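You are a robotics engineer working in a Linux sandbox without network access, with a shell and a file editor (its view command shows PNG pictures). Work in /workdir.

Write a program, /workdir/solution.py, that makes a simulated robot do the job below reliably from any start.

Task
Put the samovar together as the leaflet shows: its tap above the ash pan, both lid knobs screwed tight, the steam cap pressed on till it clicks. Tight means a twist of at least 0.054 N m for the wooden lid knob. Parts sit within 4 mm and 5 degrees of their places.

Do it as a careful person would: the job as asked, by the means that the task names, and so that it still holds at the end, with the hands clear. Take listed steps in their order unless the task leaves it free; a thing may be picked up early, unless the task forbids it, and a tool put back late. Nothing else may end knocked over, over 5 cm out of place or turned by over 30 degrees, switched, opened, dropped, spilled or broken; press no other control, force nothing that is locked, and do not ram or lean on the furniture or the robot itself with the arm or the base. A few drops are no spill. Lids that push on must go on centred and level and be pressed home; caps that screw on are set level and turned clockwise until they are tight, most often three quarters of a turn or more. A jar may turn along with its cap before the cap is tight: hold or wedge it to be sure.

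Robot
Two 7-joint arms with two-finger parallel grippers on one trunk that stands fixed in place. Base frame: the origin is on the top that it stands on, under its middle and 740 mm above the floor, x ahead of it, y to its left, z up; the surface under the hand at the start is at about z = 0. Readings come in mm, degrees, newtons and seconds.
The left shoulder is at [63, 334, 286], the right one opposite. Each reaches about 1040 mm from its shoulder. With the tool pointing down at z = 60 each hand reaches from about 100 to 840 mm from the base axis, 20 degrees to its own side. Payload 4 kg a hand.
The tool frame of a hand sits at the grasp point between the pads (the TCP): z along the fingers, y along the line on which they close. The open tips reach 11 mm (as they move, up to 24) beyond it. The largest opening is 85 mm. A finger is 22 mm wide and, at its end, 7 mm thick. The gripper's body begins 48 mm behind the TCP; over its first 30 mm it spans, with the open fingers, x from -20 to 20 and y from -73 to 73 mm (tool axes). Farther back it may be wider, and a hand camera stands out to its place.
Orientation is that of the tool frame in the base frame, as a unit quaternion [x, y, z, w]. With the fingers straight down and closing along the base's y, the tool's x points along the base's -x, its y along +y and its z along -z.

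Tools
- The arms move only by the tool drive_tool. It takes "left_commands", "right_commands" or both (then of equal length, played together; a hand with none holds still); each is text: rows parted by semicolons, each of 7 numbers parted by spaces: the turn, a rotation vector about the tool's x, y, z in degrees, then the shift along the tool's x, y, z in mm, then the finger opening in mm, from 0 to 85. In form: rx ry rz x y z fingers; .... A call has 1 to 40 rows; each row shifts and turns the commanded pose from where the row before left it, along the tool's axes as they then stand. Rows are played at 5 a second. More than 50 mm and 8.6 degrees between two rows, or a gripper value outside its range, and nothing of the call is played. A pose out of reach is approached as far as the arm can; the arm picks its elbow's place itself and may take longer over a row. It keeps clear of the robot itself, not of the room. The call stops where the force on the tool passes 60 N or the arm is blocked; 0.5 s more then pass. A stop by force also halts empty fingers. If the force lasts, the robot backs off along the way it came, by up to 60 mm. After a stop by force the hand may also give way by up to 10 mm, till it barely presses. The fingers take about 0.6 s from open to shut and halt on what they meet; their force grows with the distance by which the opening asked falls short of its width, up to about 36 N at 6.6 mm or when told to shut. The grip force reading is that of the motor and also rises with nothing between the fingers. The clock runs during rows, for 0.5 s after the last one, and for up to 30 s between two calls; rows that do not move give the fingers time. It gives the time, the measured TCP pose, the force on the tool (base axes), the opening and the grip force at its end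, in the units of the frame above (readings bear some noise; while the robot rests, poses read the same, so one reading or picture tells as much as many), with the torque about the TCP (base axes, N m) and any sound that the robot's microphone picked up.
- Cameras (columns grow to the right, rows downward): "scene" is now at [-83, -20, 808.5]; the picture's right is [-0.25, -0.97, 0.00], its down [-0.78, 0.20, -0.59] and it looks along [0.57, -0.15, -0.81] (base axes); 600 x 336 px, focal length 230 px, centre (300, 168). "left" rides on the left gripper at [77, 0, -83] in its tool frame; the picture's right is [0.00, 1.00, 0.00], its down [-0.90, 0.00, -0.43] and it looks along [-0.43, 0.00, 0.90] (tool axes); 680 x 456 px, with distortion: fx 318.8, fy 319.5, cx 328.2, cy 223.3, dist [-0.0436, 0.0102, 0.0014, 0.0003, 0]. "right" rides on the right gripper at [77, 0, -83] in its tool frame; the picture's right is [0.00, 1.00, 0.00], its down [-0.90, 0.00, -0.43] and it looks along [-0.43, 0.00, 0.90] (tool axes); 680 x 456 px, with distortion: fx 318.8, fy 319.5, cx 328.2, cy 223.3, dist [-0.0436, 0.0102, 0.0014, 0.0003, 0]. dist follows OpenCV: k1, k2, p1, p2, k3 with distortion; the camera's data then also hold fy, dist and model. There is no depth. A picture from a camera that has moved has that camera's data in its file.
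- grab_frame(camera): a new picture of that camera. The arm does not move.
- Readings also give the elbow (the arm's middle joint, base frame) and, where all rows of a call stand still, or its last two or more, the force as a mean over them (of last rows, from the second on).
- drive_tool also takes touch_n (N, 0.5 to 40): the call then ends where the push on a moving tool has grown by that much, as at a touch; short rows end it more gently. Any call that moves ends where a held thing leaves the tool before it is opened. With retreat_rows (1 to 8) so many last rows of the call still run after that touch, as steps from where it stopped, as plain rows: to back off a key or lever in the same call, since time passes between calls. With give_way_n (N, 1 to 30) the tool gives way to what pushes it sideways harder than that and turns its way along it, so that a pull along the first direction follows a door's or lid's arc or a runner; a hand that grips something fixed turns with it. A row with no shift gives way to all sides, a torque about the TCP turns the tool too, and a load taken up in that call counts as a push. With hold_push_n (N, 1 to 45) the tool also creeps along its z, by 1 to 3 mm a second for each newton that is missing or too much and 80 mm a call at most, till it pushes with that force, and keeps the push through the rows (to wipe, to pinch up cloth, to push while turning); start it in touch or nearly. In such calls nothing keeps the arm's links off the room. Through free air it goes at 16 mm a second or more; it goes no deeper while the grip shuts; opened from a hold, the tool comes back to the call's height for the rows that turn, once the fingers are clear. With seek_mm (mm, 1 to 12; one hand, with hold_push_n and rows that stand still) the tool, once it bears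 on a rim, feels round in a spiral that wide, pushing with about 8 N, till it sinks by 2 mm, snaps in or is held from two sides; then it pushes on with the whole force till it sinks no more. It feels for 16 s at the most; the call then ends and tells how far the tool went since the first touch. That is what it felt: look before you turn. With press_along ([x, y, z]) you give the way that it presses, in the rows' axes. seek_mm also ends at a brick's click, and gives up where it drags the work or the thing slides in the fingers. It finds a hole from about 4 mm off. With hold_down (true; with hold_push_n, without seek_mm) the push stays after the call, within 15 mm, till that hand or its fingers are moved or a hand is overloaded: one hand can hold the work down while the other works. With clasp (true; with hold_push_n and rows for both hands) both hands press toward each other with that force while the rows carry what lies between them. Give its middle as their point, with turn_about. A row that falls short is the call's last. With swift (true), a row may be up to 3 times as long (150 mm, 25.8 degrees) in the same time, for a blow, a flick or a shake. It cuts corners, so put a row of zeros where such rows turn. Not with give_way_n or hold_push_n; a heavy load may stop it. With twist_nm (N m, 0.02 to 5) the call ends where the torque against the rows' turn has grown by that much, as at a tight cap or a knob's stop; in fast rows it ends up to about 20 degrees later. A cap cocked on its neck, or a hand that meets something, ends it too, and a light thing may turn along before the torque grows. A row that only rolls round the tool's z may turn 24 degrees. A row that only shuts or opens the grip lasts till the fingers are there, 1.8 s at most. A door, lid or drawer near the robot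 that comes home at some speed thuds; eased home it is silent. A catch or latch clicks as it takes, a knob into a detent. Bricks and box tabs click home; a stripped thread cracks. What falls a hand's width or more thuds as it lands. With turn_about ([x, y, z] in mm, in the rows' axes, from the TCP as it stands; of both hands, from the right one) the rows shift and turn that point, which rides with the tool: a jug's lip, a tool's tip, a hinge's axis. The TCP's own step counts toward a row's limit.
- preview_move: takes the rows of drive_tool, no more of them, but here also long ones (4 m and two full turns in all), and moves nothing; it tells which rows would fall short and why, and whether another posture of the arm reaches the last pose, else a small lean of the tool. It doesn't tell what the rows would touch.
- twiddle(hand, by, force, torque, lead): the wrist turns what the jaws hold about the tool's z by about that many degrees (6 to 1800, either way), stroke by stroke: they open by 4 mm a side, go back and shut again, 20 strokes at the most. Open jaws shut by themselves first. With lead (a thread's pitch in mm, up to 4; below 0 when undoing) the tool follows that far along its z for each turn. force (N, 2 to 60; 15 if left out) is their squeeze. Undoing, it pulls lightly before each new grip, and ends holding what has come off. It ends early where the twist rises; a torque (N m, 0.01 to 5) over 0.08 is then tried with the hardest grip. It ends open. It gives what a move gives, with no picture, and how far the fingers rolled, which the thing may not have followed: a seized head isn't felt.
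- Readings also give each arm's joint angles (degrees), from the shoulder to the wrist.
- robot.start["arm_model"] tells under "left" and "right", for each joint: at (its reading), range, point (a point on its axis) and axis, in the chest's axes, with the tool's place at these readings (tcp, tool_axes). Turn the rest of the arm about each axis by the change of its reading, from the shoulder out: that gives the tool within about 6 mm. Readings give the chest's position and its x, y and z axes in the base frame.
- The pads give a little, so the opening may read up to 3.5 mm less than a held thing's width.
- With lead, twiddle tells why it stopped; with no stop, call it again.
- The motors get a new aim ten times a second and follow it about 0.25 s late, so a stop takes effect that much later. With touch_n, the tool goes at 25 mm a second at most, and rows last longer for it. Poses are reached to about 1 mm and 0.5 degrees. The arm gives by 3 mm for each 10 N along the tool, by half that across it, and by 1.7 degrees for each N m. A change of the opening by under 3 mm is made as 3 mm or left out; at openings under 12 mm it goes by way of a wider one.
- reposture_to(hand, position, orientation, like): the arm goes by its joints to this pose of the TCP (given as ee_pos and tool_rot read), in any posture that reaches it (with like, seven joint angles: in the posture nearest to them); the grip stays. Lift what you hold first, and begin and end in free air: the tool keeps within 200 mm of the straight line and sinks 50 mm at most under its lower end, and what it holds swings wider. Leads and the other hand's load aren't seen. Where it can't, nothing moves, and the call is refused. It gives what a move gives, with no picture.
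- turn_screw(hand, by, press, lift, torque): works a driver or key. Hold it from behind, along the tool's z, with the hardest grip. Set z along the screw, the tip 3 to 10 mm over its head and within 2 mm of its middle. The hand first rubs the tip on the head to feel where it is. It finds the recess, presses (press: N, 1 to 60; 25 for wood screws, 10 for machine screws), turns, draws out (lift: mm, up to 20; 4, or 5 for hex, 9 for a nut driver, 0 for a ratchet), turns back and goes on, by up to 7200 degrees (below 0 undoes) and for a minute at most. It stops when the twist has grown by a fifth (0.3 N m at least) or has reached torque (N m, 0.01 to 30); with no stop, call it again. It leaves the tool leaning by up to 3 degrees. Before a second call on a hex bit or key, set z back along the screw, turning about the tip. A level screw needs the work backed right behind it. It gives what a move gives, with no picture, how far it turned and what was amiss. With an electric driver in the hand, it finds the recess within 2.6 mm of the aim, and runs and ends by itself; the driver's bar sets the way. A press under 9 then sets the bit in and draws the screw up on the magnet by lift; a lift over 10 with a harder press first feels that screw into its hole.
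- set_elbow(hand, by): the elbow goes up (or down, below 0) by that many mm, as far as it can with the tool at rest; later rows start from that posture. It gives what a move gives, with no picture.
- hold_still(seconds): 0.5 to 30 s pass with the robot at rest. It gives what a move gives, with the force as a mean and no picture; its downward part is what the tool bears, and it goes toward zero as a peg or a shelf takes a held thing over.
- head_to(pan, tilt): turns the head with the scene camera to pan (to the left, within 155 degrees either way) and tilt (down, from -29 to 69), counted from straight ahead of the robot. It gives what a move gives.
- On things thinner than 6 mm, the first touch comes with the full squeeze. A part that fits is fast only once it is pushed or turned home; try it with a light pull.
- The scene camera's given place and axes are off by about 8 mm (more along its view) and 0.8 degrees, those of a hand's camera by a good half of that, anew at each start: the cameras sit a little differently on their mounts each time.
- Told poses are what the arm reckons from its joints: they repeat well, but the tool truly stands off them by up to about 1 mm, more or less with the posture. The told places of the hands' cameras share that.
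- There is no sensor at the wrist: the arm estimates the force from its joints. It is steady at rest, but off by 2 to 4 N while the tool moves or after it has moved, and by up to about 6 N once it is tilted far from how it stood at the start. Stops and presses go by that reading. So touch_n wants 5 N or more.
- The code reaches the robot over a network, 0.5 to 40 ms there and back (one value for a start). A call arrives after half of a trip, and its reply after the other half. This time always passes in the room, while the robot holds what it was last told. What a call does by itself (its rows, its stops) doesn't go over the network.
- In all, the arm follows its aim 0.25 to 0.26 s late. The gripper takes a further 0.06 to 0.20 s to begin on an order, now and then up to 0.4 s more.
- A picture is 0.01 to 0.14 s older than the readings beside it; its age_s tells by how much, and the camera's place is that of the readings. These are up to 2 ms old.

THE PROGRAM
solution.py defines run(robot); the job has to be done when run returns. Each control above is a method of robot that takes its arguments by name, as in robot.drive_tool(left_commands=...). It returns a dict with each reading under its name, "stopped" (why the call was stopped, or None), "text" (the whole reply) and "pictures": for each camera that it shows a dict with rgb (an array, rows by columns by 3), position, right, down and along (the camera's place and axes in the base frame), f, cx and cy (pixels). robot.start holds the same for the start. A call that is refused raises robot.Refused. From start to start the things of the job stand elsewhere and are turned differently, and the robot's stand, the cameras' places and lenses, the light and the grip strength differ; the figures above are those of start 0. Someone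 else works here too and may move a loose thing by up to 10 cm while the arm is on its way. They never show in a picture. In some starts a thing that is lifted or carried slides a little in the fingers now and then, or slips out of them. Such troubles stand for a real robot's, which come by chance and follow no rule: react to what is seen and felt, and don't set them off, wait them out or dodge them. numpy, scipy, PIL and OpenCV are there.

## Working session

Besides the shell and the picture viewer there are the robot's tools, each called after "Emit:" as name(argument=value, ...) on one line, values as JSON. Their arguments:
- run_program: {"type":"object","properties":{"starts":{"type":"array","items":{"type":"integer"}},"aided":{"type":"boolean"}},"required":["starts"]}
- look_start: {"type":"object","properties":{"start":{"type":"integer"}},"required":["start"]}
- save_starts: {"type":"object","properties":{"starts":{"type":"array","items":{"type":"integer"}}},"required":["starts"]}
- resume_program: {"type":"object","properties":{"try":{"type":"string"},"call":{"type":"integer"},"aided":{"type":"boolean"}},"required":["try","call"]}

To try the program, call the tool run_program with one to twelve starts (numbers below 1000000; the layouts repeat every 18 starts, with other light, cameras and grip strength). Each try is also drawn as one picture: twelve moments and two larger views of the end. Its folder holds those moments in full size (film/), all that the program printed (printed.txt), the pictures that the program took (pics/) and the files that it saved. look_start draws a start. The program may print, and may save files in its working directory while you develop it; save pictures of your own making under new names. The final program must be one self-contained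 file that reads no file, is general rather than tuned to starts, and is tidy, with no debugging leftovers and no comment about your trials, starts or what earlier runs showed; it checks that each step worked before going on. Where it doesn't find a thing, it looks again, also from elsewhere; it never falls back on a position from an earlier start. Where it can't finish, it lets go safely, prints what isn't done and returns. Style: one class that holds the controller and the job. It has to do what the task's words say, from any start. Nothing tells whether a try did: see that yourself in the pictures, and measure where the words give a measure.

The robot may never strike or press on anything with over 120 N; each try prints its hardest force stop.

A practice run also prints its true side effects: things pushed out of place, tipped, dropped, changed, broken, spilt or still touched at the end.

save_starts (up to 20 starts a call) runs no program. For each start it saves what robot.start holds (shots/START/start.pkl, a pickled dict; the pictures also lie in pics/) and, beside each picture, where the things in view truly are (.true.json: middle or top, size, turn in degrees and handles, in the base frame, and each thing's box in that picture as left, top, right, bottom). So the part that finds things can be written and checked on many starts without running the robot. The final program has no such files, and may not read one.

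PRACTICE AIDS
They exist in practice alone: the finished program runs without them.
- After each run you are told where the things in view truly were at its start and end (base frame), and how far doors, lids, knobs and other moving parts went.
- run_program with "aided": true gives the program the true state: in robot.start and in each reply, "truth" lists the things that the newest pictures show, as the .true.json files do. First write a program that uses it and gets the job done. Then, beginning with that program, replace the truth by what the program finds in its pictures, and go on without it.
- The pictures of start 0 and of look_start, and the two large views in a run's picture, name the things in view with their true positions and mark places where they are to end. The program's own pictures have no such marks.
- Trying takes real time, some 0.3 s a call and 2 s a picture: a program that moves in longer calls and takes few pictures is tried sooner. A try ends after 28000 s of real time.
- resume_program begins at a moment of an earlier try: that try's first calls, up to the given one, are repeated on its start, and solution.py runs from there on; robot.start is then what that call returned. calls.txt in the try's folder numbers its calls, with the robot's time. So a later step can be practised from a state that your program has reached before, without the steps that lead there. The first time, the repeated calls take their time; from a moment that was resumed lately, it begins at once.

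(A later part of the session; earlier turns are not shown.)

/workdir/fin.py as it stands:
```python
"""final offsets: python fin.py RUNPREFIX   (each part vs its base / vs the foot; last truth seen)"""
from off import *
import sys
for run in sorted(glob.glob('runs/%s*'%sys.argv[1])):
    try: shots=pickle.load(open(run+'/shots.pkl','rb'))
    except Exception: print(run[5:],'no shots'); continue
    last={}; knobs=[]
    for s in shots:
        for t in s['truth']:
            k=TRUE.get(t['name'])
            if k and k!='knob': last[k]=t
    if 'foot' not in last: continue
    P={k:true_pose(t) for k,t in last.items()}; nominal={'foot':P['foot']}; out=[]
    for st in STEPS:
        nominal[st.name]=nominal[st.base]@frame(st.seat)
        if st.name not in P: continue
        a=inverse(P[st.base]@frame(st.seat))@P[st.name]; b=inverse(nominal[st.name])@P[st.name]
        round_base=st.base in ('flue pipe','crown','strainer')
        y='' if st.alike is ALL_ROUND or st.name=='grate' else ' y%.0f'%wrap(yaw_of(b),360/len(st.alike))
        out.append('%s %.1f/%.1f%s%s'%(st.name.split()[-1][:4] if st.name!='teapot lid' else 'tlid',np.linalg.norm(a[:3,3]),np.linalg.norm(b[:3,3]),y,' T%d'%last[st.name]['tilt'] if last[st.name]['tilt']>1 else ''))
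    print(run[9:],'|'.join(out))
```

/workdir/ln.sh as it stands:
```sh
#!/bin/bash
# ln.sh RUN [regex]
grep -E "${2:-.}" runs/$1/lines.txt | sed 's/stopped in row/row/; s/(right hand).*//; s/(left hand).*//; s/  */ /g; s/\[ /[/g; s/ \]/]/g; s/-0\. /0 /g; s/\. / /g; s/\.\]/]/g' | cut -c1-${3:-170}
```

Emit:
run_program(starts=[200,201,202,203,204,205,206,207,208,209,210,211], aided=true)

```text
start 200: the program ran to its end; ended at 1082 s after 546 calls; force stops 0; side effects: none; picture: runs/028_start200/film.png
truly, at the start (base frame, mm): samovar foot middle [474.0, -212.0, 42.0], turned 100.0 degrees; fire grate middle [614.0, -462.0, 22.0], turned 90.0 degrees; samovar boiler middle [453.0, -437.0, 71.0], turned 90.0 degrees; flue pipe middle [394.0, -575.0, 83.0], turned 90.0 degrees; boiler lid middle [443.0, 16.0, 19.0], turned 90.0 degrees; teapot crown middle [573.0, -9.0, 29.0], turned 90.0 degrees; porcelain teapot middle [519.0, 171.0, 41.0], turned 180.0 degrees; tea strainer middle [643.0, 151.0, 29.0], turned 90.0 degrees; teapot lid middle [397.0, 171.0, 23.0], turned 90.0 degrees; ash pan middle [613.0, -357.0, 21.0], turned 90.0 degrees; tap plug middle [491.0, -577.0, 35.0], turned 90.0 degrees; wooden lid knob middle [648.0, -34.0, 21.0], turned 90.0 degrees; wooden lid knob middle [648.0, 21.0, 21.0], turned 90.0 degrees; steam cap middle [648.0, 76.0, 17.0], turned 90.0 degrees; boiler board middle [506.0, -462.0, 11.0], turned 90.0 degrees; teapot board middle [523.0, 91.0, 4.0], turned 90.0 degrees
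truly, at the end (base frame, mm): samovar foot middle [474.0, -212.0, 42.0], turned 100.0 degrees; fire grate middle [473.0, -213.0, 76.0], turned 135.0 degrees; samovar boiler middle [499.0, -208.0, 135.0], turned 100.0 degrees; flue pipe middle [473.0, -213.0, 167.0], turned 126.0 degrees; boiler lid middle [473.0, -212.0, 201.0], turned 99.0 degrees; teapot crown middle [472.0, -213.0, 249.0], turned 69.0 degrees; porcelain teapot middle [471.0, -213.0, 295.0], turned 99.0 degrees; tea strainer middle [470.0, -213.0, 317.0], turned 69.0 degrees; teapot lid middle [470.0, -214.0, 346.0], turned 39.0 degrees; ash pan middle [493.0, -209.0, 33.0], turned 100.0 degrees; tap plug middle [566.0, -196.0, 128.0], turned 100.0 degrees; wooden lid knob middle [480.0, -259.0, 216.0], turned 36.0 degrees; wooden lid knob middle [465.0, -166.0, 216.0], turned 41.0 degrees; steam cap middle [429.0, -219.0, 212.0], turned 34.0 degrees; teal t-shirt middle [184.0, -661.0, 31.0], its own corners (two of the hem, then the upper outer ends) [[150.0, -633.0, 2.0], [208.0, -644.0, 1.0], [270.0, -629.0, 1.0], [136.0, -698.0, 1.0]], the middle of its top edge [241.0, -676.0, 22.0], 20% lying open; boiler board middle [506.0, -462.0, 11.0], turned 90.0 degrees
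The samovar is assembled.

start 201: the program ran to its end; ended at 1257 s after 653 calls; force stops 0; side effects: none; picture: runs/028_start201/film.png
truly, at the start (base frame, mm): samovar foot middle [511.0, -157.0, 42.0], turned 94.0 degrees; fire grate middle [616.0, -458.0, 22.0], turned 88.0 degrees; samovar boiler middle [456.0, -427.0, 71.0], turned 88.0 degrees; flue pipe middle [392.0, -562.0, 83.0], turned 88.0 degrees; boiler lid middle [435.0, 15.0, 19.0], turned 90.0 degrees; teapot crown middle [565.0, -10.0, 29.0], turned 90.0 degrees; porcelain teapot middle [510.0, 170.0, 41.0], turned 180.0 degrees; tea strainer middle [635.0, 150.0, 29.0], turned 90.0 degrees; teapot lid middle [389.0, 170.0, 23.0], turned 90.0 degrees; ash pan middle [619.0, -353.0, 21.0], turned 88.0 degrees; tap plug middle [489.0, -568.0, 35.0], turned 88.0 degrees; wooden lid knob middle [640.0, -35.0, 21.0], turned 90.0 degrees; wooden lid knob middle [640.0, 20.0, 21.0], turned 90.0 degrees; steam cap middle [640.0, 75.0, 17.0], turned 90.0 degrees; teapot board middle [515.0, 90.0, 4.0], turned 90.0 degrees; boiler board middle [508.0, -454.0, 11.0], turned 88.0 degrees
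truly, at the end (base frame, mm): samovar foot middle [511.0, -157.0, 42.0], turned 94.0 degrees; fire grate middle [511.0, -156.0, 76.0], turned 130.0 degrees; samovar boiler middle [540.0, -155.0, 135.0], turned 94.0 degrees; flue pipe middle [513.0, -157.0, 167.0], turned 155.0 degrees; boiler lid middle [513.0, -157.0, 201.0], turned 93.0 degrees; teapot crown middle [512.0, -157.0, 249.0], turned 63.0 degrees; porcelain teapot middle [513.0, -158.0, 295.0], turned 93.0 degrees; tea strainer middle [512.0, -158.0, 317.0], turned 93.0 degrees; teapot lid middle [511.0, -158.0, 346.0], turned 63.0 degrees; ash pan middle [532.0, -156.0, 33.0], turned 94.0 degrees; tap plug middle [608.0, -151.0, 128.0], turned 94.0 degrees; wooden lid knob middle [516.0, -204.0, 216.0], turned 23.0 degrees; wooden lid knob middle [511.0, -110.0, 216.0], turned -148.0 degrees; steam cap middle [469.0, -159.0, 212.0], turned 23.0 degrees; teal t-shirt middle [184.0, -661.0, 31.0], its own corners (two of the hem, then the upper outer ends) [[150.0, -633.0, 2.0], [208.0, -644.0, 1.0], [270.0, -629.0, 1.0], [136.0, -698.0, 1.0]], the middle of its top edge [241.0, -676.0, 22.0], 20% lying open; boiler board middle [508.0, -454.0, 11.0], turned 88.0 degrees
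Setback with the left knob: it is not where it was.
Setback with the right knob: it slipped out of the fingers.
The samovar is assembled.

start 202: the program ran to its end; ended at 1057 s after 545 calls; force stops 0; side effects: none; picture: runs/028_start202/film.png
truly, at the start (base frame, mm): samovar foot middle [502.0, -197.0, 42.0], turned 104.0 degrees; fire grate middle [615.0, -466.0, 22.0], turned 87.0 degrees; samovar boiler middle [456.0, -433.0, 71.0], turned 87.0 degrees; flue pipe middle [390.0, -567.0, 83.0], turned 87.0 degrees; boiler lid middle [449.0, 22.0, 19.0], turned 91.0 degrees; teapot crown middle [580.0, -1.0, 29.0], turned 91.0 degrees; porcelain teapot middle [522.0, 178.0, 41.0], turned -179.0 degrees; tea strainer middle [648.0, 160.0, 29.0], turned 91.0 degrees; teapot lid middle [401.0, 176.0, 23.0], turned 91.0 degrees; ash pan middle [620.0, -361.0, 21.0], turned 87.0 degrees; tap plug middle [487.0, -575.0, 35.0], turned 87.0 degrees; wooden lid knob middle [655.0, -25.0, 21.0], turned 91.0 degrees; wooden lid knob middle [654.0, 30.0, 21.0], turned 91.0 degrees; steam cap middle [654.0, 85.0, 17.0], turned 91.0 degrees; boiler board middle [508.0, -460.0, 11.0], turned 87.0 degrees; samovar leaflet middle [237.0, 66.0, 133.0], turned 91.0 degrees
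truly, at the end (base frame, mm): samovar foot middle [501.0, -197.0, 42.0], turned 104.0 degrees; fire grate middle [501.0, -197.0, 76.0], turned 104.0 degrees; samovar boiler middle [527.0, -191.0, 135.0], turned 102.0 degrees; flue pipe middle [500.0, -197.0, 167.0], turned 125.0 degrees; boiler lid middle [500.0, -197.0, 201.0], turned 103.0 degrees; teapot crown middle [500.0, -197.0, 249.0], turned 74.0 degrees; porcelain teapot middle [500.0, -197.0, 295.0], turned 103.0 degrees; tea strainer middle [498.0, -198.0, 317.0], turned 74.0 degrees; teapot lid middle [498.0, -198.0, 346.0], turned 44.0 degrees; ash pan middle [521.0, -192.0, 33.0], turned 104.0 degrees; wooden lid knob middle [511.0, -242.0, 216.0], turned 35.0 degrees; wooden lid knob middle [490.0, -151.0, 216.0], turned 32.0 degrees; steam cap middle [457.0, -206.0, 212.0], turned 37.0 degrees; teal t-shirt middle [184.0, -661.0, 31.0], its own corners (two of the hem, then the upper outer ends) [[150.0, -633.0, 2.0], [208.0, -644.0, 1.0], [270.0, -629.0, 1.0], [136.0, -698.0, 1.0]], the middle of its top edge [241.0, -676.0, 22.0], 20% lying open; boiler board middle [508.0, -460.0, 11.0], turned 87.0 degrees
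The samovar is assembled.

start 203: the program ran to its end; ended at 1266 s after 659 calls; force stops 0; side effects: none; picture: runs/028_start203/film.png
truly, at the start (base frame, mm): samovar foot middle [378.0, 84.0, 42.0], turned 56.0 degrees; fire grate middle [268.0, -197.0, 22.0], turned 46.0 degrees; samovar boiler middle [171.0, -66.0, 71.0], turned 46.0 degrees; flue pipe middle [33.0, -122.0, 83.0], turned 46.0 degrees; boiler lid middle [469.0, 257.0, 19.0], turned 52.0 degrees; teapot crown middle [556.0, 157.0, 29.0], turned 52.0 degrees; porcelain teapot middle [624.0, 332.0, 41.0], turned 142.0 degrees; tea strainer middle [710.0, 239.0, 29.0], turned 52.0 degrees; teapot lid middle [529.0, 407.0, 23.0], turned 52.0 degrees; ash pan middle [341.0, -121.0, 21.0], turned 46.0 degrees; tap plug middle [100.0, -192.0, 35.0], turned 46.0 degrees; wooden lid knob middle [599.0, 91.0, 21.0], turned 52.0 degrees; wooden lid knob middle [634.0, 134.0, 21.0], turned 52.0 degrees; steam cap middle [668.0, 177.0, 17.0], turned 52.0 degrees; boiler board middle [191.0, -121.0, 11.0], turned 46.0 degrees; samovar leaflet middle [374.0, 519.0, 133.0], turned 43.0 degrees
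truly, at the end (base frame, mm): samovar foot middle [377.0, 84.0, 42.0], turned 56.0 degrees; samovar boiler middle [401.0, 69.0, 135.0], turned 57.0 degrees; flue pipe middle [378.0, 84.0, 167.0], turned 100.0 degrees; boiler lid middle [378.0, 84.0, 201.0], turned 55.0 degrees; teapot crown middle [378.0, 85.0, 249.0], turned 47.0 degrees; porcelain teapot middle [377.0, 85.0, 295.0], turned 54.0 degrees; tea strainer middle [378.0, 86.0, 317.0], turned 17.0 degrees; teapot lid middle [378.0, 87.0, 346.0], turned 17.0 degrees; ash pan middle [394.0, 74.0, 33.0], turned 56.0 degrees; tap plug middle [457.0, 32.0, 128.0], turned 57.0 degrees; wooden lid knob middle [351.0, 45.0, 216.0], turned 17.0 degrees; wooden lid knob middle [405.0, 122.0, 216.0], turned 39.0 degrees; samovar leaflet middle [374.0, 519.0, 133.0], turned 43.0 degrees
Setback with the lid: it slipped out of the fingers.
Setback with the right knob: it is not where it was.
The samovar is assembled.

start 204: the program ran to its end; ended at 1052 s after 513 calls; force stops 0; side effects: none; picture: runs/028_start204/film.png
truly, at the start (base frame, mm): samovar foot middle [474.0, -153.0, 42.0], turned 97.0 degrees; fire grate middle [611.0, -449.0, 22.0], turned 91.0 degrees; samovar boiler middle [450.0, -426.0, 71.0], turned 91.0 degrees; flue pipe middle [392.0, -564.0, 83.0], turned 91.0 degrees; boiler lid middle [443.0, 37.0, 19.0], turned 88.0 degrees; teapot crown middle [572.0, 6.0, 29.0], turned 88.0 degrees; porcelain teapot middle [524.0, 188.0, 41.0], turned 178.0 degrees; tea strainer middle [648.0, 163.0, 29.0], turned 88.0 degrees; teapot lid middle [403.0, 193.0, 23.0], turned 88.0 degrees; ash pan middle [608.0, -344.0, 21.0], turned 91.0 degrees; tap plug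 middle [489.0, -566.0, 35.0], turned 91.0 degrees; wooden lid knob middle [646.0, -22.0, 21.0], turned 88.0 degrees; wooden lid knob middle [648.0, 33.0, 21.0], turned 88.0 degrees; steam cap middle [650.0, 88.0, 17.0], turned 88.0 degrees; teapot board middle [526.0, 108.0, 4.0], turned 88.0 degrees; boiler board middle [503.0, -450.0, 11.0], turned 91.0 degrees
truly, at the end (base frame, mm): samovar foot middle [474.0, -153.0, 42.0], turned 96.0 degrees; fire grate middle [474.0, -153.0, 76.0], turned 132.0 degrees; samovar boiler middle [500.0, -151.0, 135.0], turned 96.0 degrees; flue pipe middle [473.0, -153.0, 167.0], turned 157.0 degrees; boiler lid middle [473.0, -153.0, 201.0], turned 97.0 degrees; teapot crown middle [473.0, -154.0, 249.0], turned 63.0 degrees; porcelain teapot middle [473.0, -155.0, 295.0], turned 96.0 degrees; tea strainer middle [473.0, -154.0, 317.0], turned 63.0 degrees; teapot lid middle [473.0, -154.0, 346.0], turned 64.0 degrees; ash pan middle [494.0, -151.0, 33.0], turned 96.0 degrees; tap plug middle [567.0, -144.0, 128.0], turned 95.0 degrees; wooden lid knob middle [478.0, -200.0, 216.0], turned 66.0 degrees; wooden lid knob middle [467.0, -107.0, 216.0], turned 114.0 degrees; steam cap middle [429.0, -158.0, 212.0], turned 154.0 degrees; teal t-shirt middle [184.0, -661.0, 31.0], its own corners (two of the hem, then the upper outer ends) [[150.0, -633.0, 2.0], [208.0, -644.0, 1.0], [270.0, -629.0, 1.0], [136.0, -698.0, 1.0]], the middle of its top edge [241.0, -676.0, 22.0], 20% lying open; boiler board middle [503.0, -450.0, 11.0], turned 91.0 degrees
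The samovar is assembled.

start 205: the program ran to its end; ended at 1102 s after 542 calls; force stops 0; side effects: none; picture: runs/028_start205/film.png
truly, at the start (base frame, mm): samovar foot middle [472.0, -209.0, 42.0], turned 88.0 degrees; fire grate middle [626.0, -457.0, 22.0], turned 88.0 degrees; samovar boiler middle [466.0, -427.0, 71.0], turned 88.0 degrees; flue pipe middle [402.0, -562.0, 83.0], turned 88.0 degrees; boiler lid middle [435.0, 15.0, 19.0], turned 90.0 degrees; teapot crown middle [565.0, -10.0, 29.0], turned 90.0 degrees; porcelain teapot middle [510.0, 170.0, 41.0], turned 180.0 degrees; tea strainer middle [635.0, 150.0, 29.0], turned 90.0 degrees; teapot lid middle [389.0, 170.0, 23.0], turned 90.0 degrees; ash pan middle [628.0, -352.0, 21.0], turned 88.0 degrees; tap plug middle [499.0, -568.0, 35.0], turned 88.0 degrees; wooden lid knob middle [640.0, -35.0, 21.0], turned 90.0 degrees; wooden lid knob middle [640.0, 20.0, 21.0], turned 90.0 degrees; steam cap middle [640.0, 75.0, 17.0], turned 90.0 degrees; boiler board middle [518.0, -453.0, 11.0], turned 88.0 degrees; teapot board middle [515.0, 90.0, 4.0], turned 90.0 degrees
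truly, at the end (base frame, mm): samovar foot middle [473.0, -210.0, 42.0], turned 87.0 degrees; fire grate middle [473.0, -211.0, 76.0], turned 123.0 degrees; samovar boiler middle [499.0, -213.0, 135.0], turned 86.0 degrees; flue pipe middle [472.0, -211.0, 167.0], turned 147.0 degrees; boiler lid middle [472.0, -211.0, 201.0], turned 87.0 degrees; teapot crown middle [472.0, -211.0, 249.0], turned 56.0 degrees; porcelain teapot middle [473.0, -211.0, 295.0], turned 86.0 degrees; tea strainer middle [472.0, -211.0, 317.0], turned 56.0 degrees; teapot lid middle [472.0, -212.0, 346.0], turned 56.0 degrees; ash pan middle [492.0, -212.0, 33.0], turned 87.0 degrees; wooden lid knob middle [470.0, -258.0, 216.0], turned 15.0 degrees; wooden lid knob middle [475.0, -164.0, 216.0], turned 111.0 degrees; steam cap middle [428.0, -208.0, 212.0], turned 21.0 degrees; teal t-shirt middle [184.0, -661.0, 31.0], its own corners (two of the hem, then the upper outer ends) [[150.0, -633.0, 2.0], [208.0, -644.0, 1.0], [270.0, -629.0, 1.0], [136.0, -698.0, 1.0]], the middle of its top edge [241.0, -676.0, 22.0], 20% lying open; boiler board middle [518.0, -453.0, 11.0], turned 88.0 degrees
The samovar is assembled.

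start 206: the program ran to its end; ended at 1109 s after 588 calls; force stops 0; side effects: none; picture: runs/028_start206/film.png
truly, at the start (base frame, mm): samovar foot middle [502.0, -192.0, 42.0], turned 99.0 degrees; fire grate middle [618.0, -449.0, 22.0], turned 95.0 degrees; samovar boiler middle [456.0, -438.0, 71.0], turned 95.0 degrees; flue pipe middle [408.0, -579.0, 83.0], turned 95.0 degrees; boiler lid middle [435.0, 15.0, 19.0], turned 90.0 degrees; teapot crown middle [565.0, -10.0, 29.0], turned 90.0 degrees; porcelain teapot middle [510.0, 170.0, 41.0], turned 180.0 degrees; tea strainer middle [635.0, 150.0, 29.0], turned 90.0 degrees; teapot lid middle [389.0, 170.0, 23.0], turned 90.0 degrees; ash pan middle [608.0, -345.0, 21.0], turned 95.0 degrees; tap plug middle [505.0, -574.0, 35.0], turned 95.0 degrees; wooden lid knob middle [640.0, -35.0, 21.0], turned 90.0 degrees; wooden lid knob middle [640.0, 20.0, 21.0], turned 90.0 degrees; steam cap middle [640.0, 75.0, 17.0], turned 90.0 degrees; boiler board middle [511.0, -458.0, 11.0], turned 95.0 degrees; samovar leaflet middle [227.0, 79.0, 133.0], turned 86.0 degrees
truly, at the end (base frame, mm): samovar foot middle [502.0, -192.0, 42.0], turned 99.0 degrees; fire grate middle [501.0, -192.0, 76.0], turned 134.0 degrees; samovar boiler middle [528.0, -188.0, 135.0], turned 97.0 degrees; flue pipe middle [502.0, -192.0, 167.0], turned 147.0 degrees; boiler lid middle [502.0, -192.0, 201.0], turned 99.0 degrees; teapot crown middle [501.0, -192.0, 249.0], turned 69.0 degrees; porcelain teapot middle [501.0, -192.0, 295.0], turned 99.0 degrees; tea strainer middle [500.0, -192.0, 317.0], turned 69.0 degrees; teapot lid middle [500.0, -193.0, 346.0], turned 38.0 degrees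; ash pan middle [521.0, -189.0, 33.0], turned 99.0 degrees; wooden lid knob middle [509.0, -238.0, 216.0], turned 60.0 degrees; wooden lid knob middle [495.0, -145.0, 216.0], turned 33.0 degrees; steam cap middle [459.0, -199.0, 212.0], turned 34.0 degrees; teal t-shirt middle [184.0, -661.0, 31.0], its own corners (two of the hem, then the upper outer ends) [[150.0, -633.0, 2.0], [208.0, -644.0, 1.0], [270.0, -629.0, 1.0], [136.0, -698.0, 1.0]], the middle of its top edge [241.0, -676.0, 22.0], 20% lying open; boiler board middle [511.0, -458.0, 11.0], turned 95.0 degrees
Setback with the left knob: it has turned in the fingers.
The samovar is assembled.

start 207: the program ran to its end; ended at 1067 s after 529 calls; force stops 0; side effects: none; picture: runs/028_start207/film.png
truly, at the start (base frame, mm): samovar foot middle [464.0, -176.0, 42.0], turned 68.0 degrees; fire grate middle [612.0, -452.0, 22.0], turned 92.0 degrees; samovar boiler middle [451.0, -432.0, 71.0], turned 92.0 degrees; flue pipe middle [396.0, -571.0, 83.0], turned 92.0 degrees; boiler lid middle [440.0, 23.0, 19.0], turned 92.0 degrees; teapot crown middle [571.0, 2.0, 29.0], turned 92.0 degrees; porcelain teapot middle [510.0, 180.0, 41.0], turned -178.0 degrees; tea strainer middle [635.0, 165.0, 29.0], turned 92.0 degrees; teapot lid middle [389.0, 176.0, 23.0], turned 92.0 degrees; ash pan middle [608.0, -347.0, 21.0], turned 92.0 degrees; tap plug middle [493.0, -571.0, 35.0], turned 92.0 degrees; wooden lid knob middle [647.0, -20.0, 21.0], turned 92.0 degrees; wooden lid knob middle [645.0, 35.0, 21.0], turned 92.0 degrees; steam cap middle [643.0, 90.0, 17.0], turned 92.0 degrees; boiler board middle [504.0, -455.0, 11.0], turned 92.0 degrees; teapot board middle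 [518.0, 101.0, 4.0], turned 92.0 degrees
truly, at the end (base frame, mm): samovar foot middle [463.0, -176.0, 42.0], turned 68.0 degrees; fire grate middle [463.0, -175.0, 76.0], turned 141.0 degrees; samovar boiler middle [488.0, -186.0, 135.0], turned 67.0 degrees; flue pipe middle [463.0, -176.0, 167.0], turned 158.0 degrees; boiler lid middle [463.0, -176.0, 201.0], turned 67.0 degrees; teapot crown middle [463.0, -176.0, 249.0], turned 70.0 degrees; porcelain teapot middle [463.0, -176.0, 295.0], turned 68.0 degrees; tea strainer middle [463.0, -177.0, 317.0], turned 70.0 degrees; teapot lid middle [462.0, -176.0, 346.0], turned 70.0 degrees; ash pan middle [481.0, -183.0, 33.0], turned 68.0 degrees; tap plug middle [550.0, -212.0, 128.0], turned 65.0 degrees; wooden lid knob middle [445.0, -219.0, 216.0], turned 179.0 degrees; wooden lid knob middle [481.0, -133.0, 216.0], turned 91.0 degrees; steam cap middle [423.0, -159.0, 212.0], turned -3.0 degrees; teal t-shirt middle [184.0, -661.0, 31.0], its own corners (two of the hem, then the upper outer ends) [[150.0, -633.0, 2.0], [208.0, -644.0, 1.0], [270.0, -629.0, 1.0], [136.0, -698.0, 1.0]], the middle of its top edge [241.0, -676.0, 22.0], 20% lying open; boiler board middle [504.0, -455.0, 11.0], turned 92.0 degrees
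The samovar is assembled.

start 208: the program ran to its end; ended at 1446 s after 743 calls; force stops 0; side effects: none; picture: runs/028_start208/film.png
truly, at the start (base frame, mm): samovar foot middle [484.0, -212.0, 42.0], turned 90.0 degrees; fire grate middle [623.0, -450.0, 22.0], turned 90.0 degrees; samovar boiler middle [462.0, -425.0, 71.0], turned 90.0 degrees; flue pipe middle [403.0, -562.0, 83.0], turned 90.0 degrees; boiler lid middle [435.0, 15.0, 19.0], turned 90.0 degrees; teapot crown middle [565.0, -10.0, 29.0], turned 90.0 degrees; porcelain teapot middle [510.0, 170.0, 41.0], turned -180.0 degrees; tea strainer middle [635.0, 150.0, 29.0], turned 90.0 degrees; teapot lid middle [389.0, 170.0, 23.0], turned 90.0 degrees; ash pan middle [622.0, -345.0, 21.0], turned 90.0 degrees; tap plug middle [500.0, -565.0, 35.0], turned 90.0 degrees; wooden lid knob middle [640.0, -35.0, 21.0], turned 90.0 degrees; wooden lid knob middle [640.0, 20.0, 21.0], turned 90.0 degrees; steam cap middle [640.0, 75.0, 17.0], turned 90.0 degrees; boiler board middle [515.0, -450.0, 11.0], turned 90.0 degrees; teapot board middle [515.0, 90.0, 4.0], turned 90.0 degrees
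truly, at the end (base frame, mm): samovar foot middle [484.0, -212.0, 42.0], turned 90.0 degrees; samovar boiler middle [512.0, -214.0, 135.0], turned 87.0 degrees; flue pipe middle [485.0, -213.0, 167.0], turned 154.0 degrees; boiler lid middle [485.0, -213.0, 201.0], turned 88.0 degrees; teapot crown middle [485.0, -213.0, 249.0], turned 52.0 degrees; porcelain teapot middle [486.0, -214.0, 295.0], turned 89.0 degrees; tea strainer middle [485.0, -214.0, 317.0], turned 59.0 degrees; teapot lid middle [485.0, -214.0, 346.0], turned 59.0 degrees; wooden lid knob middle [483.0, -260.0, 216.0], turned 21.0 degrees; wooden lid knob middle [487.0, -166.0, 216.0], turned 112.0 degrees; teal t-shirt middle [184.0, -661.0, 31.0], its own corners (two of the hem, then the upper outer ends) [[150.0, -633.0, 2.0], [208.0, -644.0, 1.0], [270.0, -629.0, 1.0], [136.0, -698.0, 1.0]], the middle of its top edge [241.0, -676.0, 22.0], 20% lying open; boiler board middle [515.0, -450.0, 11.0], turned 90.0 degrees
Setback with the flue pipe: it slipped out of the fingers.
Setback with the steam cap: it is not where it was.
Setback with the teapot: it has turned in the fingers.
Setback with the teapot: it is not where it was.
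The samovar is assembled.

start 209: the program ran to its end; ended at 401 s after 287 calls; force stops 0; side effects: none; picture: runs/028_start209/film.png
truly, at the start (base frame, mm): samovar foot middle [516.0, -187.0, 42.0], turned 87.0 degrees; fire grate middle [613.0, -456.0, 22.0], turned 89.0 degrees; samovar boiler middle [453.0, -430.0, 71.0], turned 89.0 degrees; flue pipe middle [392.0, -566.0, 83.0], turned 89.0 degrees; boiler lid middle [435.0, 15.0, 19.0], turned 90.0 degrees; teapot crown middle [565.0, -10.0, 29.0], turned 90.0 degrees; porcelain teapot middle [510.0, 170.0, 41.0], turned 180.0 degrees; tea strainer middle [635.0, 150.0, 29.0], turned 90.0 degrees; teapot lid middle [389.0, 170.0, 23.0], turned 90.0 degrees; ash pan middle [613.0, -351.0, 21.0], turned 89.0 degrees; tap plug middle [489.0, -570.0, 35.0], turned 89.0 degrees; wooden lid knob middle [640.0, -35.0, 21.0], turned 90.0 degrees; wooden lid knob middle [640.0, 20.0, 21.0], turned 90.0 degrees; steam cap middle [640.0, 75.0, 17.0], turned 90.0 degrees; boiler board middle [505.0, -455.0, 11.0], turned 89.0 degrees; samovar leaflet middle [227.0, 57.0, 133.0], turned 89.0 degrees
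truly, at the end (base frame, mm): samovar foot middle [615.0, -179.0, 42.0], turned 89.0 degrees; fire grate middle [613.0, -456.0, 22.0], turned 89.0 degrees; samovar boiler middle [453.0, -430.0, 71.0], turned 89.0 degrees; flue pipe middle [392.0, -566.0, 83.0], turned 89.0 degrees; boiler lid middle [435.0, 15.0, 19.0], turned 90.0 degrees; teapot crown middle [565.0, -10.0, 29.0], turned 90.0 degrees; porcelain teapot middle [510.0, 170.0, 41.0], turned 180.0 degrees; tea strainer middle [635.0, 150.0, 29.0], turned 90.0 degrees; teapot lid middle [389.0, 170.0, 23.0], turned 90.0 degrees; ash pan middle [614.0, -352.0, 21.0], turned 149.0 degrees; wooden lid knob middle [640.0, -35.0, 21.0], turned 90.0 degrees; wooden lid knob middle [640.0, 20.0, 21.0], turned 90.0 degrees; steam cap middle [640.0, 75.0, 17.0], turned 90.0 degrees; teal t-shirt middle [184.0, -661.0, 31.0], its own corners (two of the hem, then the upper outer ends) [[150.0, -633.0, 2.0], [208.0, -644.0, 1.0], [270.0, -629.0, 1.0], [136.0, -698.0, 1.0]], the middle of its top edge [241.0, -676.0, 22.0], 20% lying open; boiler board middle [505.0, -455.0, 11.0], turned 89.0 degrees
Setback with the ash pan: the samovar has been moved.
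Setback with the ash pan: it had to be moved aside first.
Setback with the ash pan: it had to be moved aside first.
Setback with the ash pan: it had to be moved aside first.
Setback with the ash pan: it had to be moved aside first.
Setback with the ash pan: it had to be moved aside first.
Setback with the ash pan: it had to be moved aside first.
Setback with the ash pan: it had to be moved aside first.
Setback with the ash pan: it had to be moved aside first.
Setback with the ash pan: it had to be moved aside first.
Setback with the ash pan: it had to be moved aside first.
Setback with the ash pan: it had to be moved aside first.
Stopped: too many setbacks with the ash pan.
Not done: the ash pan is not on, the grate is not on, the boiler is not on, the tap plug is not on, the flue pipe is not on, the lid is not on, the steam cap is not on, the left knob is not on, the right knob is not on, the crown is not on, the teapot is not on, the strainer is not on, the teapot lid is not on.

start 210: the program ran to its end; ended at 1071 s after 529 calls; force stops 0; side effects: none; picture: runs/028_start210/film.png
truly, at the start (base frame, mm): samovar foot middle [493.0, -167.0, 42.0], turned 80.0 degrees; fire grate middle [615.0, -440.0, 22.0], turned 93.0 degrees; samovar boiler middle [453.0, -425.0, 71.0], turned 93.0 degrees; flue pipe middle [402.0, -565.0, 83.0], turned 93.0 degrees; boiler lid middle [435.0, 15.0, 19.0], turned 90.0 degrees; teapot crown middle [565.0, -10.0, 29.0], turned 90.0 degrees; porcelain teapot middle [510.0, 170.0, 41.0], turned 180.0 degrees; tea strainer middle [635.0, 150.0, 29.0], turned 90.0 degrees; teapot lid middle [389.0, 170.0, 23.0], turned 90.0 degrees; ash pan middle [608.0, -336.0, 21.0], turned 93.0 degrees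; tap plug middle [499.0, -562.0, 35.0], turned 93.0 degrees; wooden lid knob middle [640.0, -35.0, 21.0], turned 90.0 degrees; wooden lid knob middle [640.0, 20.0, 21.0], turned 90.0 degrees; steam cap middle [640.0, 75.0, 17.0], turned 90.0 degrees; boiler board middle [507.0, -447.0, 11.0], turned 93.0 degrees; samovar leaflet middle [219.0, 69.0, 133.0], turned 85.0 degrees
truly, at the end (base frame, mm): samovar foot middle [493.0, -167.0, 42.0], turned 80.0 degrees; fire grate middle [493.0, -166.0, 76.0], turned 115.0 degrees; samovar boiler middle [519.0, -173.0, 135.0], turned 78.0 degrees; flue pipe middle [492.0, -168.0, 167.0], turned 143.0 degrees; boiler lid middle [493.0, -168.0, 201.0], turned 80.0 degrees; teapot crown middle [492.0, -168.0, 249.0], turned 75.0 degrees; porcelain teapot middle [492.0, -168.0, 295.0], turned 80.0 degrees; tea strainer middle [490.0, -168.0, 317.0], turned 80.0 degrees; teapot lid middle [490.0, -167.0, 346.0], turned 50.0 degrees; ash pan middle [512.0, -169.0, 33.0], turned 80.0 degrees; tap plug middle [585.0, -188.0, 128.0], turned 79.0 degrees; wooden lid knob middle [484.0, -214.0, 216.0], turned 11.0 degrees; wooden lid knob middle [501.0, -121.0, 216.0], turned 150.0 degrees; steam cap middle [449.0, -160.0, 212.0], turned 13.0 degrees; teal t-shirt middle [184.0, -661.0, 31.0], its own corners (two of the hem, then the upper outer ends) [[150.0, -633.0, 2.0], [208.0, -644.0, 1.0], [270.0, -629.0, 1.0], [136.0, -698.0, 1.0]], the middle of its top edge [241.0, -676.0, 22.0], 20% lying open; boiler board middle [507.0, -447.0, 11.0], turned 93.0 degrees
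The samovar is assembled.

start 211: the program ran to its end; ended at 536 s after 248 calls; force stops 0; side effects: none; picture: runs/028_start211/film.png
truly, at the start (base frame, mm): samovar foot middle [474.0, -192.0, 42.0], turned 101.0 degrees; fire grate middle [628.0, -447.0, 22.0], turned 91.0 degrees; samovar boiler middle [466.0, -425.0, 71.0], turned 91.0 degrees; flue pipe middle [410.0, -564.0, 83.0], turned 91.0 degrees; boiler lid middle [448.0, 21.0, 19.0], turned 93.0 degrees; teapot crown middle [579.0, 2.0, 29.0], turned 93.0 degrees; porcelain teapot middle [517.0, 179.0, 41.0], turned -177.0 degrees; tea strainer middle [642.0, 165.0, 29.0], turned 93.0 degrees; teapot lid middle [396.0, 174.0, 23.0], turned 93.0 degrees; ash pan middle [624.0, -342.0, 21.0], turned 91.0 degrees; tap plug middle [507.0, -565.0, 35.0], turned 91.0 degrees; wooden lid knob middle [655.0, -20.0, 21.0], turned 93.0 degrees; wooden lid knob middle [653.0, 35.0, 21.0], turned 93.0 degrees; steam cap middle [651.0, 90.0, 17.0], turned 93.0 degrees; teapot board middle [525.0, 100.0, 4.0], turned 93.0 degrees; boiler board middle [520.0, -449.0, 11.0], turned 91.0 degrees
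truly, at the end (base frame, mm): samovar foot middle [571.0, -269.0, 46.0], turned 51.0 degrees; fire grate middle [628.0, -447.0, 22.0], turned 91.0 degrees; samovar boiler middle [467.0, -426.0, 71.0], turned 91.0 degrees; flue pipe middle [410.0, -564.0, 83.0], turned 91.0 degrees; boiler lid middle [448.0, 21.0, 19.0], turned 93.0 degrees; teapot crown middle [579.0, 2.0, 29.0], turned 93.0 degrees; porcelain teapot middle [517.0, 179.0, 41.0], turned -177.0 degrees; tea strainer middle [642.0, 165.0, 29.0], turned 93.0 degrees; teapot lid middle [396.0, 174.0, 23.0], turned 93.0 degrees; ash pan middle [613.0, -301.0, 39.0], turned 53.0 degrees; wooden lid knob middle [655.0, -20.0, 21.0], turned 93.0 degrees; wooden lid knob middle [653.0, 35.0, 21.0], turned 93.0 degrees; steam cap middle [651.0, 90.0, 17.0], turned 93.0 degrees; teal t-shirt middle [184.0, -661.0, 31.0], its own corners (two of the hem, then the upper outer ends) [[150.0, -633.0, 2.0], [208.0, -644.0, 1.0], [270.0, -629.0, 1.0], [136.0, -698.0, 1.0]], the middle of its top edge [241.0, -676.0, 22.0], 20% lying open; boiler board middle [520.0, -449.0, 11.0], turned 91.0 degrees
Setback with the ash pan: it does not go in.
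Setback with the ash pan: it slipped out of the fingers.
Stopped: the ash pan cannot be found.
Not done: the ash pan is not on, the grate is not on, the boiler is not on, the tap plug is not on, the flue pipe is not on, the lid is not on, the steam cap is not on, the left knob is not on, the right knob is not on, the crown is not on, the teapot is not on, the strainer is not on, the teapot lid is not on.
```

```bash
cd /workdir && rm -rf src_028 && cp -r src src_028; ./ln.sh 028_start211 . 190 | head -70
```

```text
44 search 16 t70 missing [] []
44 search 16 t70 missing [] []
44 mounts {'right': [-1.1, 0.8, 5.5, -0.2, -0.4, 0.2], 'left': [0.2, -4.6, -1.8, -0.2, -0.2, -0.2]} leaflet 1260
48 find_front foot 0.57/580 [-0.5 -0.3 -0] y-0.4 t0.0 err [0 0.5 -0] -0.9 t0
48 front [474 -191.5 -0] 100.1 err [0 0.5 -0] -0.9 t0
48 PLAN ash pan t105 right gc 2.5 turn 0 spin 0 cost 14.0
51 reach_for ash pan 0.77/140 [-0.9 -0.3 -0] y-0.1 t0.0 err [-0.1 -0.3 -0] 0.1 t0
55 grip w16.0 F 32.0 0.69 [-0.1 0 1.4] err [-0.3 -0.4 -0] -0.4 t0
60 load ash pan 0.64/0.69/68 w16.0 [0.1 -0.1 -0] [0.1 0.4 0.1] err [-0.1 0.1 0.2] -0.1 t0 lag [0.1 -0.2 0.4]
62 load ash pan 0.60/0.69/68 w16.0 [0.1 0 -0.1] [-0.1 0.4 -0.1] err [-0.2 -0.4 0.2] -0.8 t0 lag [0 0.2 0.4]
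62 bring foot 0.61/342 [0.4 -0.2 -0.1] y0.4 t0.0 err [0.4 0.3 -0.1] -0.5 t0
64 lag [-0.2 -0.4 0.6]
65 load ash pan 0.65/0.69/68 w16.0 [0.1 0 0.1] [0.1 -0.1 -0] err [0.3 -0.3 0.4] -0.8 t0 lag [-0.2 -0.4 0.6]
68 load ash pan 0.45/0.69/54 w16.0 [0 0 0.6] [0 0.1 0.1] err [-0.8 -0.4 2.4] -0.8 t2 stop lag [-0.1 0.2 -0.9]
70 load ash pan 0.66/0.69/70 w16.0 [0.2 0 0] [0.2 1.6 -0] err [-0.4 -0.1 2.1] -0.8 t2 lag [-0.5 -0.9 -1.6]
73 load ash pan 0.46/0.69/54 w16.0 [0.1 -0.1 -0] [0 1.8 0.2] err [0.1 -1.2 4.1] 0.7 t3 stop lag [-0.2 0.4 -2.3]
75 load ash pan 0.69/0.69/67 w16.0 [0.1 -0.2 -0.2] [0.2 2.6 0.4] ADOPT err [0.7 0.1 2.4] 0.2 t3 lag [-0.7 -0.4 -2.3]
78 load ash pan 0.63/0.69/51 w16.0 [0.2 0 0.1] [-0.1 -0.5 0.1] err [-0.3 0.4 0.8] 0.3 t1 stop lag [0.1 -0.2 -0.3]
80 load ash pan 0.68/0.69/67 w16.0 [0.1 0 -0] [0 0.7 -0] err [-0.3 0 1.1] 0.3 t1 lag [-0.5 0 0.4]
83 load ash pan 0.61/0.69/52 w16.0 [0.1 0 -0.1] [0.2 -0.1 -0.1] err [-0.5 -0.2 2.2] -0.3 t1 stop lag [0 0.2 -0.2]
85 load ash pan 0.68/0.69/66 w16.0 [0.1 0 -0.1] [-0.1 1.2 -0.1] err [-0.2 -0.3 2] -0.3 t1 lag [-0.2 0.3 0]
88 load ash pan 0.46/0.69/45 w15.5 [-0.2 0 -4.9] [-0.5 1 0.1] err [1 -0.6 -0.6] 0.6 t3 stop lag [-0.5 2 1.7]
90 load ash pan 0.36/0.69/64 w15.5 [0 0 -2.9] [-0.1 2.5 0.1] err [1.3 -0.3 1.9] -0.4 t3 lag [0.7 2.6 0.2]
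93 load ash pan 0.41/0.69/50 w16.0 [-0.2 0 -0.6] [0.1 0.4 0.1] err [0.4 -1.3 1.4] 1.6 t2 stop lag [-0.7 3.3 -0.3]
95 load ash pan 0.41/0.69/66 w16.0 [0 0 -0.6] [-0.3 0.4 0.1] err [0.8 -0.6 2.7] 0.7 t2 lag [0 0 0]
98 load ash pan 0.39/0.69/53 w16.0 [-0.1 0 -0.5] [0.1 -0.5 -0.1] err [0.8 1 1.2] -1.5 t1 stop lag [0.4 -2.4 0.1]
100 load ash pan 0.41/0.69/66 w16.0 [0 0.1 -0.6] [0.2 0 -0.4] err [0.8 1.3 0.8] -1.6 t1 lag [0.8 -3 0.5]
103 load ash pan 0.36/0.69/50 w16.0 [0 -0.1 -0.5] [0.1 0 0] err [0.1 1.7 2.1] -2.8 t2 stop lag [0.6 -2.3 0.2]
105 load ash pan 0.43/0.69/66 w16.0 [0.3 0 -4.1] [-0.1 12 -0.1] err [-0.2 1.7 2.2] -3.1 t2 lag [0.2 -2.4 0.1]
108 load ash pan 0.38/0.69/50 w16.0 [0 0 -0.5] [0.3 0.2 -0.2] err [0.4 1.5 1.8] -3.0 t2 stop lag [0.4 -1.3 -0.3]
110 load ash pan 0.40/0.69/65 w16.0 [-0.1 0.1 -0.7] [0.1 0.1 -0.4] err [0.1 0.6 1.7] -2.1 t2 lag [0 -1.5 -0.2]
113 load ash pan 0.41/0.69/51 w16.0 [0.1 0 -0.3] [0.1 -0.2 -0.2] err [0.1 1.1 0.5] -1.9 t1 stop lag [0.2 -0.2 -0.6]
115 load ash pan 0.45/0.69/64 w16.0 [0 0.1 -0.8] [0.3 0.3 -0.3] err [0.4 0.9 1.4] -1.1 t1 lag [-0.2 -0.6 -0.5]
118 load ash pan 0.42/0.69/50 w16.0 [0 0 -0.2] [0 0.7 -0.1] err [0.2 1.4 1.9] -2.0 t2 stop lag [-0.1 0 -0.4]
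120 load ash pan 0.50/0.69/66 w16.0 [0.1 0.1 -0.9] [0.1 8.7 -0.4] ADOPT cerr [1.5 1 -4.6] t2/8 lag [0.6 1 -0.5]
123 load ash pan 0.36/0.69/48 w16.0 [-0.1 0 -0.1] [-0.2 0.3 -0.1] err [0.5 -0.1 1.5] -0.9 t1 stop lag [-0.1 0.8 -1.1]
125 load ash pan 0.59/0.69/65 w16.0 [0 0 -1.6] [0.1 2.7 -0.1] ADOPT err [1.3 -0.3 1.1] -0.8 t1 lag [0.1 1 -1]
128 load ash pan 0.38/0.69/50 w16.0 [0 0 1.1] [-0.3 -0.6 -0.1] err [0.6 0.3 0.8] -0.8 t0 stop lag [-0.2 1.1 -2.2]
129 SETBACK ash pan it does not go in
133 load ash pan 0.15/0.69/67 w16.8 [-0.1 0 -0.6] [0 0.4 0] cerr [-2 -23.8 2.9] t11/14 lag [0 0 0]
146 search 4 t260 missing ['ash pan'] []
155 search 8 t277 missing ['ash pan'] []
164 search 12 t298 missing ['ash pan'] []
173 search 16 t322 missing ['ash pan'] []
182 search 16 t349 missing ['ash pan'] []
191 search 16 t376 missing ['ash pan'] []
203 search 16 t408 missing ['ash pan'] []
212 search 16 t432 missing ['ash pan'] []
224 search 16 t462 missing ['ash pan'] []
237 search 16 t494 missing ['ash pan'] []
246 search 16 t519 missing ['ash pan'] []
248 end t536 wall {'drive_tool': 307, 'reposture_to': 116, 'grab_frame': 75} cpu 154 MB 426
```

```bash
cd /workdir && ./ln.sh 028_start209 . 170 | head -32; python fin.py 028
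```

```text
44 search 16 t72 missing [] []
44 search 16 t72 missing [] []
44 mounts {'right': [3.0, -0.4, 3.4, -0.2, 0.4, 0.0], 'left': [1.5, -3.9, 0.3, 0.2, 0.2, -0.3]} leaflet 1316
48 find_front foot 0.62/572 [-0.3 0.1 -0.1] y0.0 t0.0 err [0.1 0.4 -0.1] -0.6 t0
48 front [516.1 -186.6 -0.1] 86.4 err [0.1 0.4 -0.1] -0.6 t0
48 PLAN ash pan t106 right gc 2.5 turn 0 spin 0 cost 14.2
51 reach_for ash pan 0.82/145 [-0.1 0.1 -0.1] y-0.3 t0.0 err [0.9 -0.8 -0.1] 0.1 t0
55 grip w16.1 F 36.7 0.70 [0.4 0 0.3] err [0.5 0.1 0.1] 0.4 t0
59 load ash pan 0.70/0.70/69 w16.1 [0 0 0.1] [0 0.1 -0.1] err [0.4 -0.7 0.4] 0.5 t0 lag [0 0 0.2]
61 load ash pan 0.67/0.70/72 w16.1 [0.1 0.1 0.4] [-0.3 0.1 -0.1] err [0.5 -0.6 0.6] 0.4 t0 lag [-0.3 0.2 -0]
61 bring foot 0.14/393 [7.1 3.7 -0] y0.2 t0.0 err [-91.8 -3.9 -0.1] -2.4 t0
61 SETBACK ash pan the samovar has been moved
65 load ash pan 0.73/0.70/69 w16.1 [-0.1 0 0] [0.1 0.3 -0.1] err [0.4 0 0.8] 0.4 t1 lag [0.1 0.1 0.3]
71 down ash pan tilt 0 err [0.5 -0.9 0.1] 0.4 t0
82 search 4 t150 missing [] [('foot', [616.0, -179.0, 0.0])]
86 find_front foot 0.60/594 [-0.4 -0.1 -0] y-0.6 t0.0 err [1 -0.4 -0] -1.0 t0
86 front [616 -179.4 -0] 88.0 err [1 -0.4 -0] -1.0 t0
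86 PLAN ash pan t158 right gc 0.031314912575027255 turn 0 spin 0 cost 8.7
89 reach_for ash pan 0.80/126 [0.1 -0.1 -0.1] y-0.3 t0.1 err [0.6 -0.9 -0] 0.1 t0
93 grip w16.1 F 36.7 0.74 [0.2 0.2 -0.4] err [0.8 -0.9 -0] -0.2 t0
97 load ash pan 0.79/0.74/50 w15.6 [0 0 -0.1] [0 0 -0.1] err [0.9 -0.4 0] -0.7 t0 lag [0.2 -0.6 -0]
103 down ash pan tilt 0 err [2.1 -0.9 0] -0.6 t0
103 SETBACK ash pan it had to be moved aside first
103 PLAN ash pan t178 right gc 2.0 turn 0 spin 0 cost 10.5
106 reach_for ash pan 0.74/227 [-1 0.3 0.1] y0.1 t0.0 err [1.1 -0.6 0.1] -0.5 t0
110 grip w60.0 F 36.6 0.78 [-1 0.1 0.2] err [0.6 0.2 0.1] 0.4 t0
114 load ash pan 0.78/0.78/226 w60.0 [0 0 0] [0 0.1 0.1] err [0.6 -0.1 0.8] 0.4 t0 lag [-0.5 0.1 0.2]
120 down ash pan tilt 0 err [0.1 -0.9 0] 0.4 t0
120 SETBACK ash pan it had to be moved aside first
120 PLAN ash pan t198 right gc 0.75 turn 0 spin 60 cost 11.1
123 reach_for ash pan 0.83/98 [0.4 0.3 0.1] y0.0 t0.0 err [0.4 -0.6 0.1] 0.4 t0
127 grip w15.6 F 36.5 0.72 [0.4 -0.1 0.3] err [1.3 -0.4 0.1] 0.1 t0
start200 pan 0.4/0.4 y0|grat 1.5/1.5|boil 2.4/2.4 y0|plug 0.8/1.6 y0|pipe 1.3/1.4|lid 1.5/1.0 y-1|cap 0.7/1.8|crow 1.0/2.2|teap 1.1/3.2 y-1|stra 1.0/4.1|tlid 1.2/4.6
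start201 pan 1.8/1.8 y0|grat 1.1/1.1|boil 1.4/1.4 y0|plug 1.1/2.3 y0|pipe 0.7/2.0|lid 0.6/2.0 y-1|cap 0.6/2.2|crow 1.0/1.0|teap 1.2/2.2 y-1|stra 1.1/1.4|tlid 1.2/1.3
start202 pan 1.3/1.3 y0|grat 0.5/0.5|boil 1.2/1.2 y-2|plug 1.1/4.0 y0|pipe 0.4/1.0|lid 0.3/1.0 y-1|cap 1.0/2.1|crow 0.2/1.0|teap 0.4/1.2 y-1|stra 2.3/3.2|tlid 0.7/3.3
start203 pan 1.3/1.3 y0|grat 1.1/1.1|boil 0.8/0.8 y1|plug 0.6/1.7 y1|pipe 0.4/1.0|lid 0.2/1.0 y-1|cap 0.6/1.5|crow 1.0/1.4|teap 0.9/1.4 y-2|stra 1.2/2.2|tlid 1.2/3.3
start204 pan 0.8/0.8 y0|grat 0.5/0.5|boil 1.8/1.8 y0|plug 0.3/1.7 y-1|pipe 1.1/1.0|lid 1.0/1.0 y1|cap 0.7/1.3|crow 1.0/1.4|teap 0.8/2.1 y0|stra 0.8/1.4|tlid 0.7/1.7
start205 pan 1.0/1.0 y0|grat 1.1/1.1|boil 2.0/2.0 y-1|plug 0.4/3.6 y-2|pipe 0.7/1.4|lid 0.6/1.4 y0|cap 0.9/1.1|crow 0.2/1.4|teap 1.1/0.9 y-1|stra 1.1/1.4|tlid 1.2/2.4
start206 pan 0.1/0.1 y0|grat 1.1/1.1|boil 1.6/1.6 y-2|plug 1.3/2.9 y-1|pipe 1.6/0.0|lid 1.6/0.3 y0|cap 0.7/0.5|crow 1.0/1.0|teap 0.4/1.2 y0|stra 1.0/2.0|tlid 1.2/2.4
start207 pan 0.3/0.3 y0|grat 1.1/1.1|boil 1.0/1.0 y-1|plug 0.4/1.2 y-3|pipe 1.0/0.0|lid 1.0/0.3 y-1|cap 0.7/1.0|crow 0.2/0.2|teap 0.4/0.6 y0|stra 1.3/1.0|tlid 1.6/1.3
start208 pan 0.7/0.7 y0|grat 1.1/1.1|boil 0.7/0.7 y-3|plug 1.0/5.1 y-1|pipe 0.9/1.4|lid 0.8/1.4 y-2|cap 0.7/1.0|crow 0.2/1.4|teap 1.3/2.7 y-1|stra 1.1/2.2|tlid 0.7/2.4
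start209 pan 174.3/174.3 y60|grat 282.3/282.3|boil 320.7/320.7 y0|plug 145.2/457.2 y0|pipe 141.9/454.5|lid 460.0/321.4 y1|cap 256.4/326.9|crow 597.9/281.7|teap 191.3/444.0 y91|stra 131.4/437.6|tlid 249.2/526.0
start210 pan 1.4/1.4 y0|grat 1.1/1.1|boil 1.2/1.2 y-2|plug 1.1/4.8 y-1|pipe 0.8/1.4|lid 1.3/1.0 y0|cap 0.9/0.9|crow 0.2/1.4|teap 0.4/1.3 y0|stra 2.1/3.2|tlid 1.2/3.1
start211 pan 33.6/33.6 y2 T3|grat 194.7/194.7|boil 215.1/215.1 y40|plug 145.7/288.9 y40|pipe 142.0/346.4|lid 462.9/364.0 y42|cap 257.3/400.9|crow 606.1/349.0|teap 190.6/517.6 y132|stra 130.7/525.6|tlid 248.5/575.0
```

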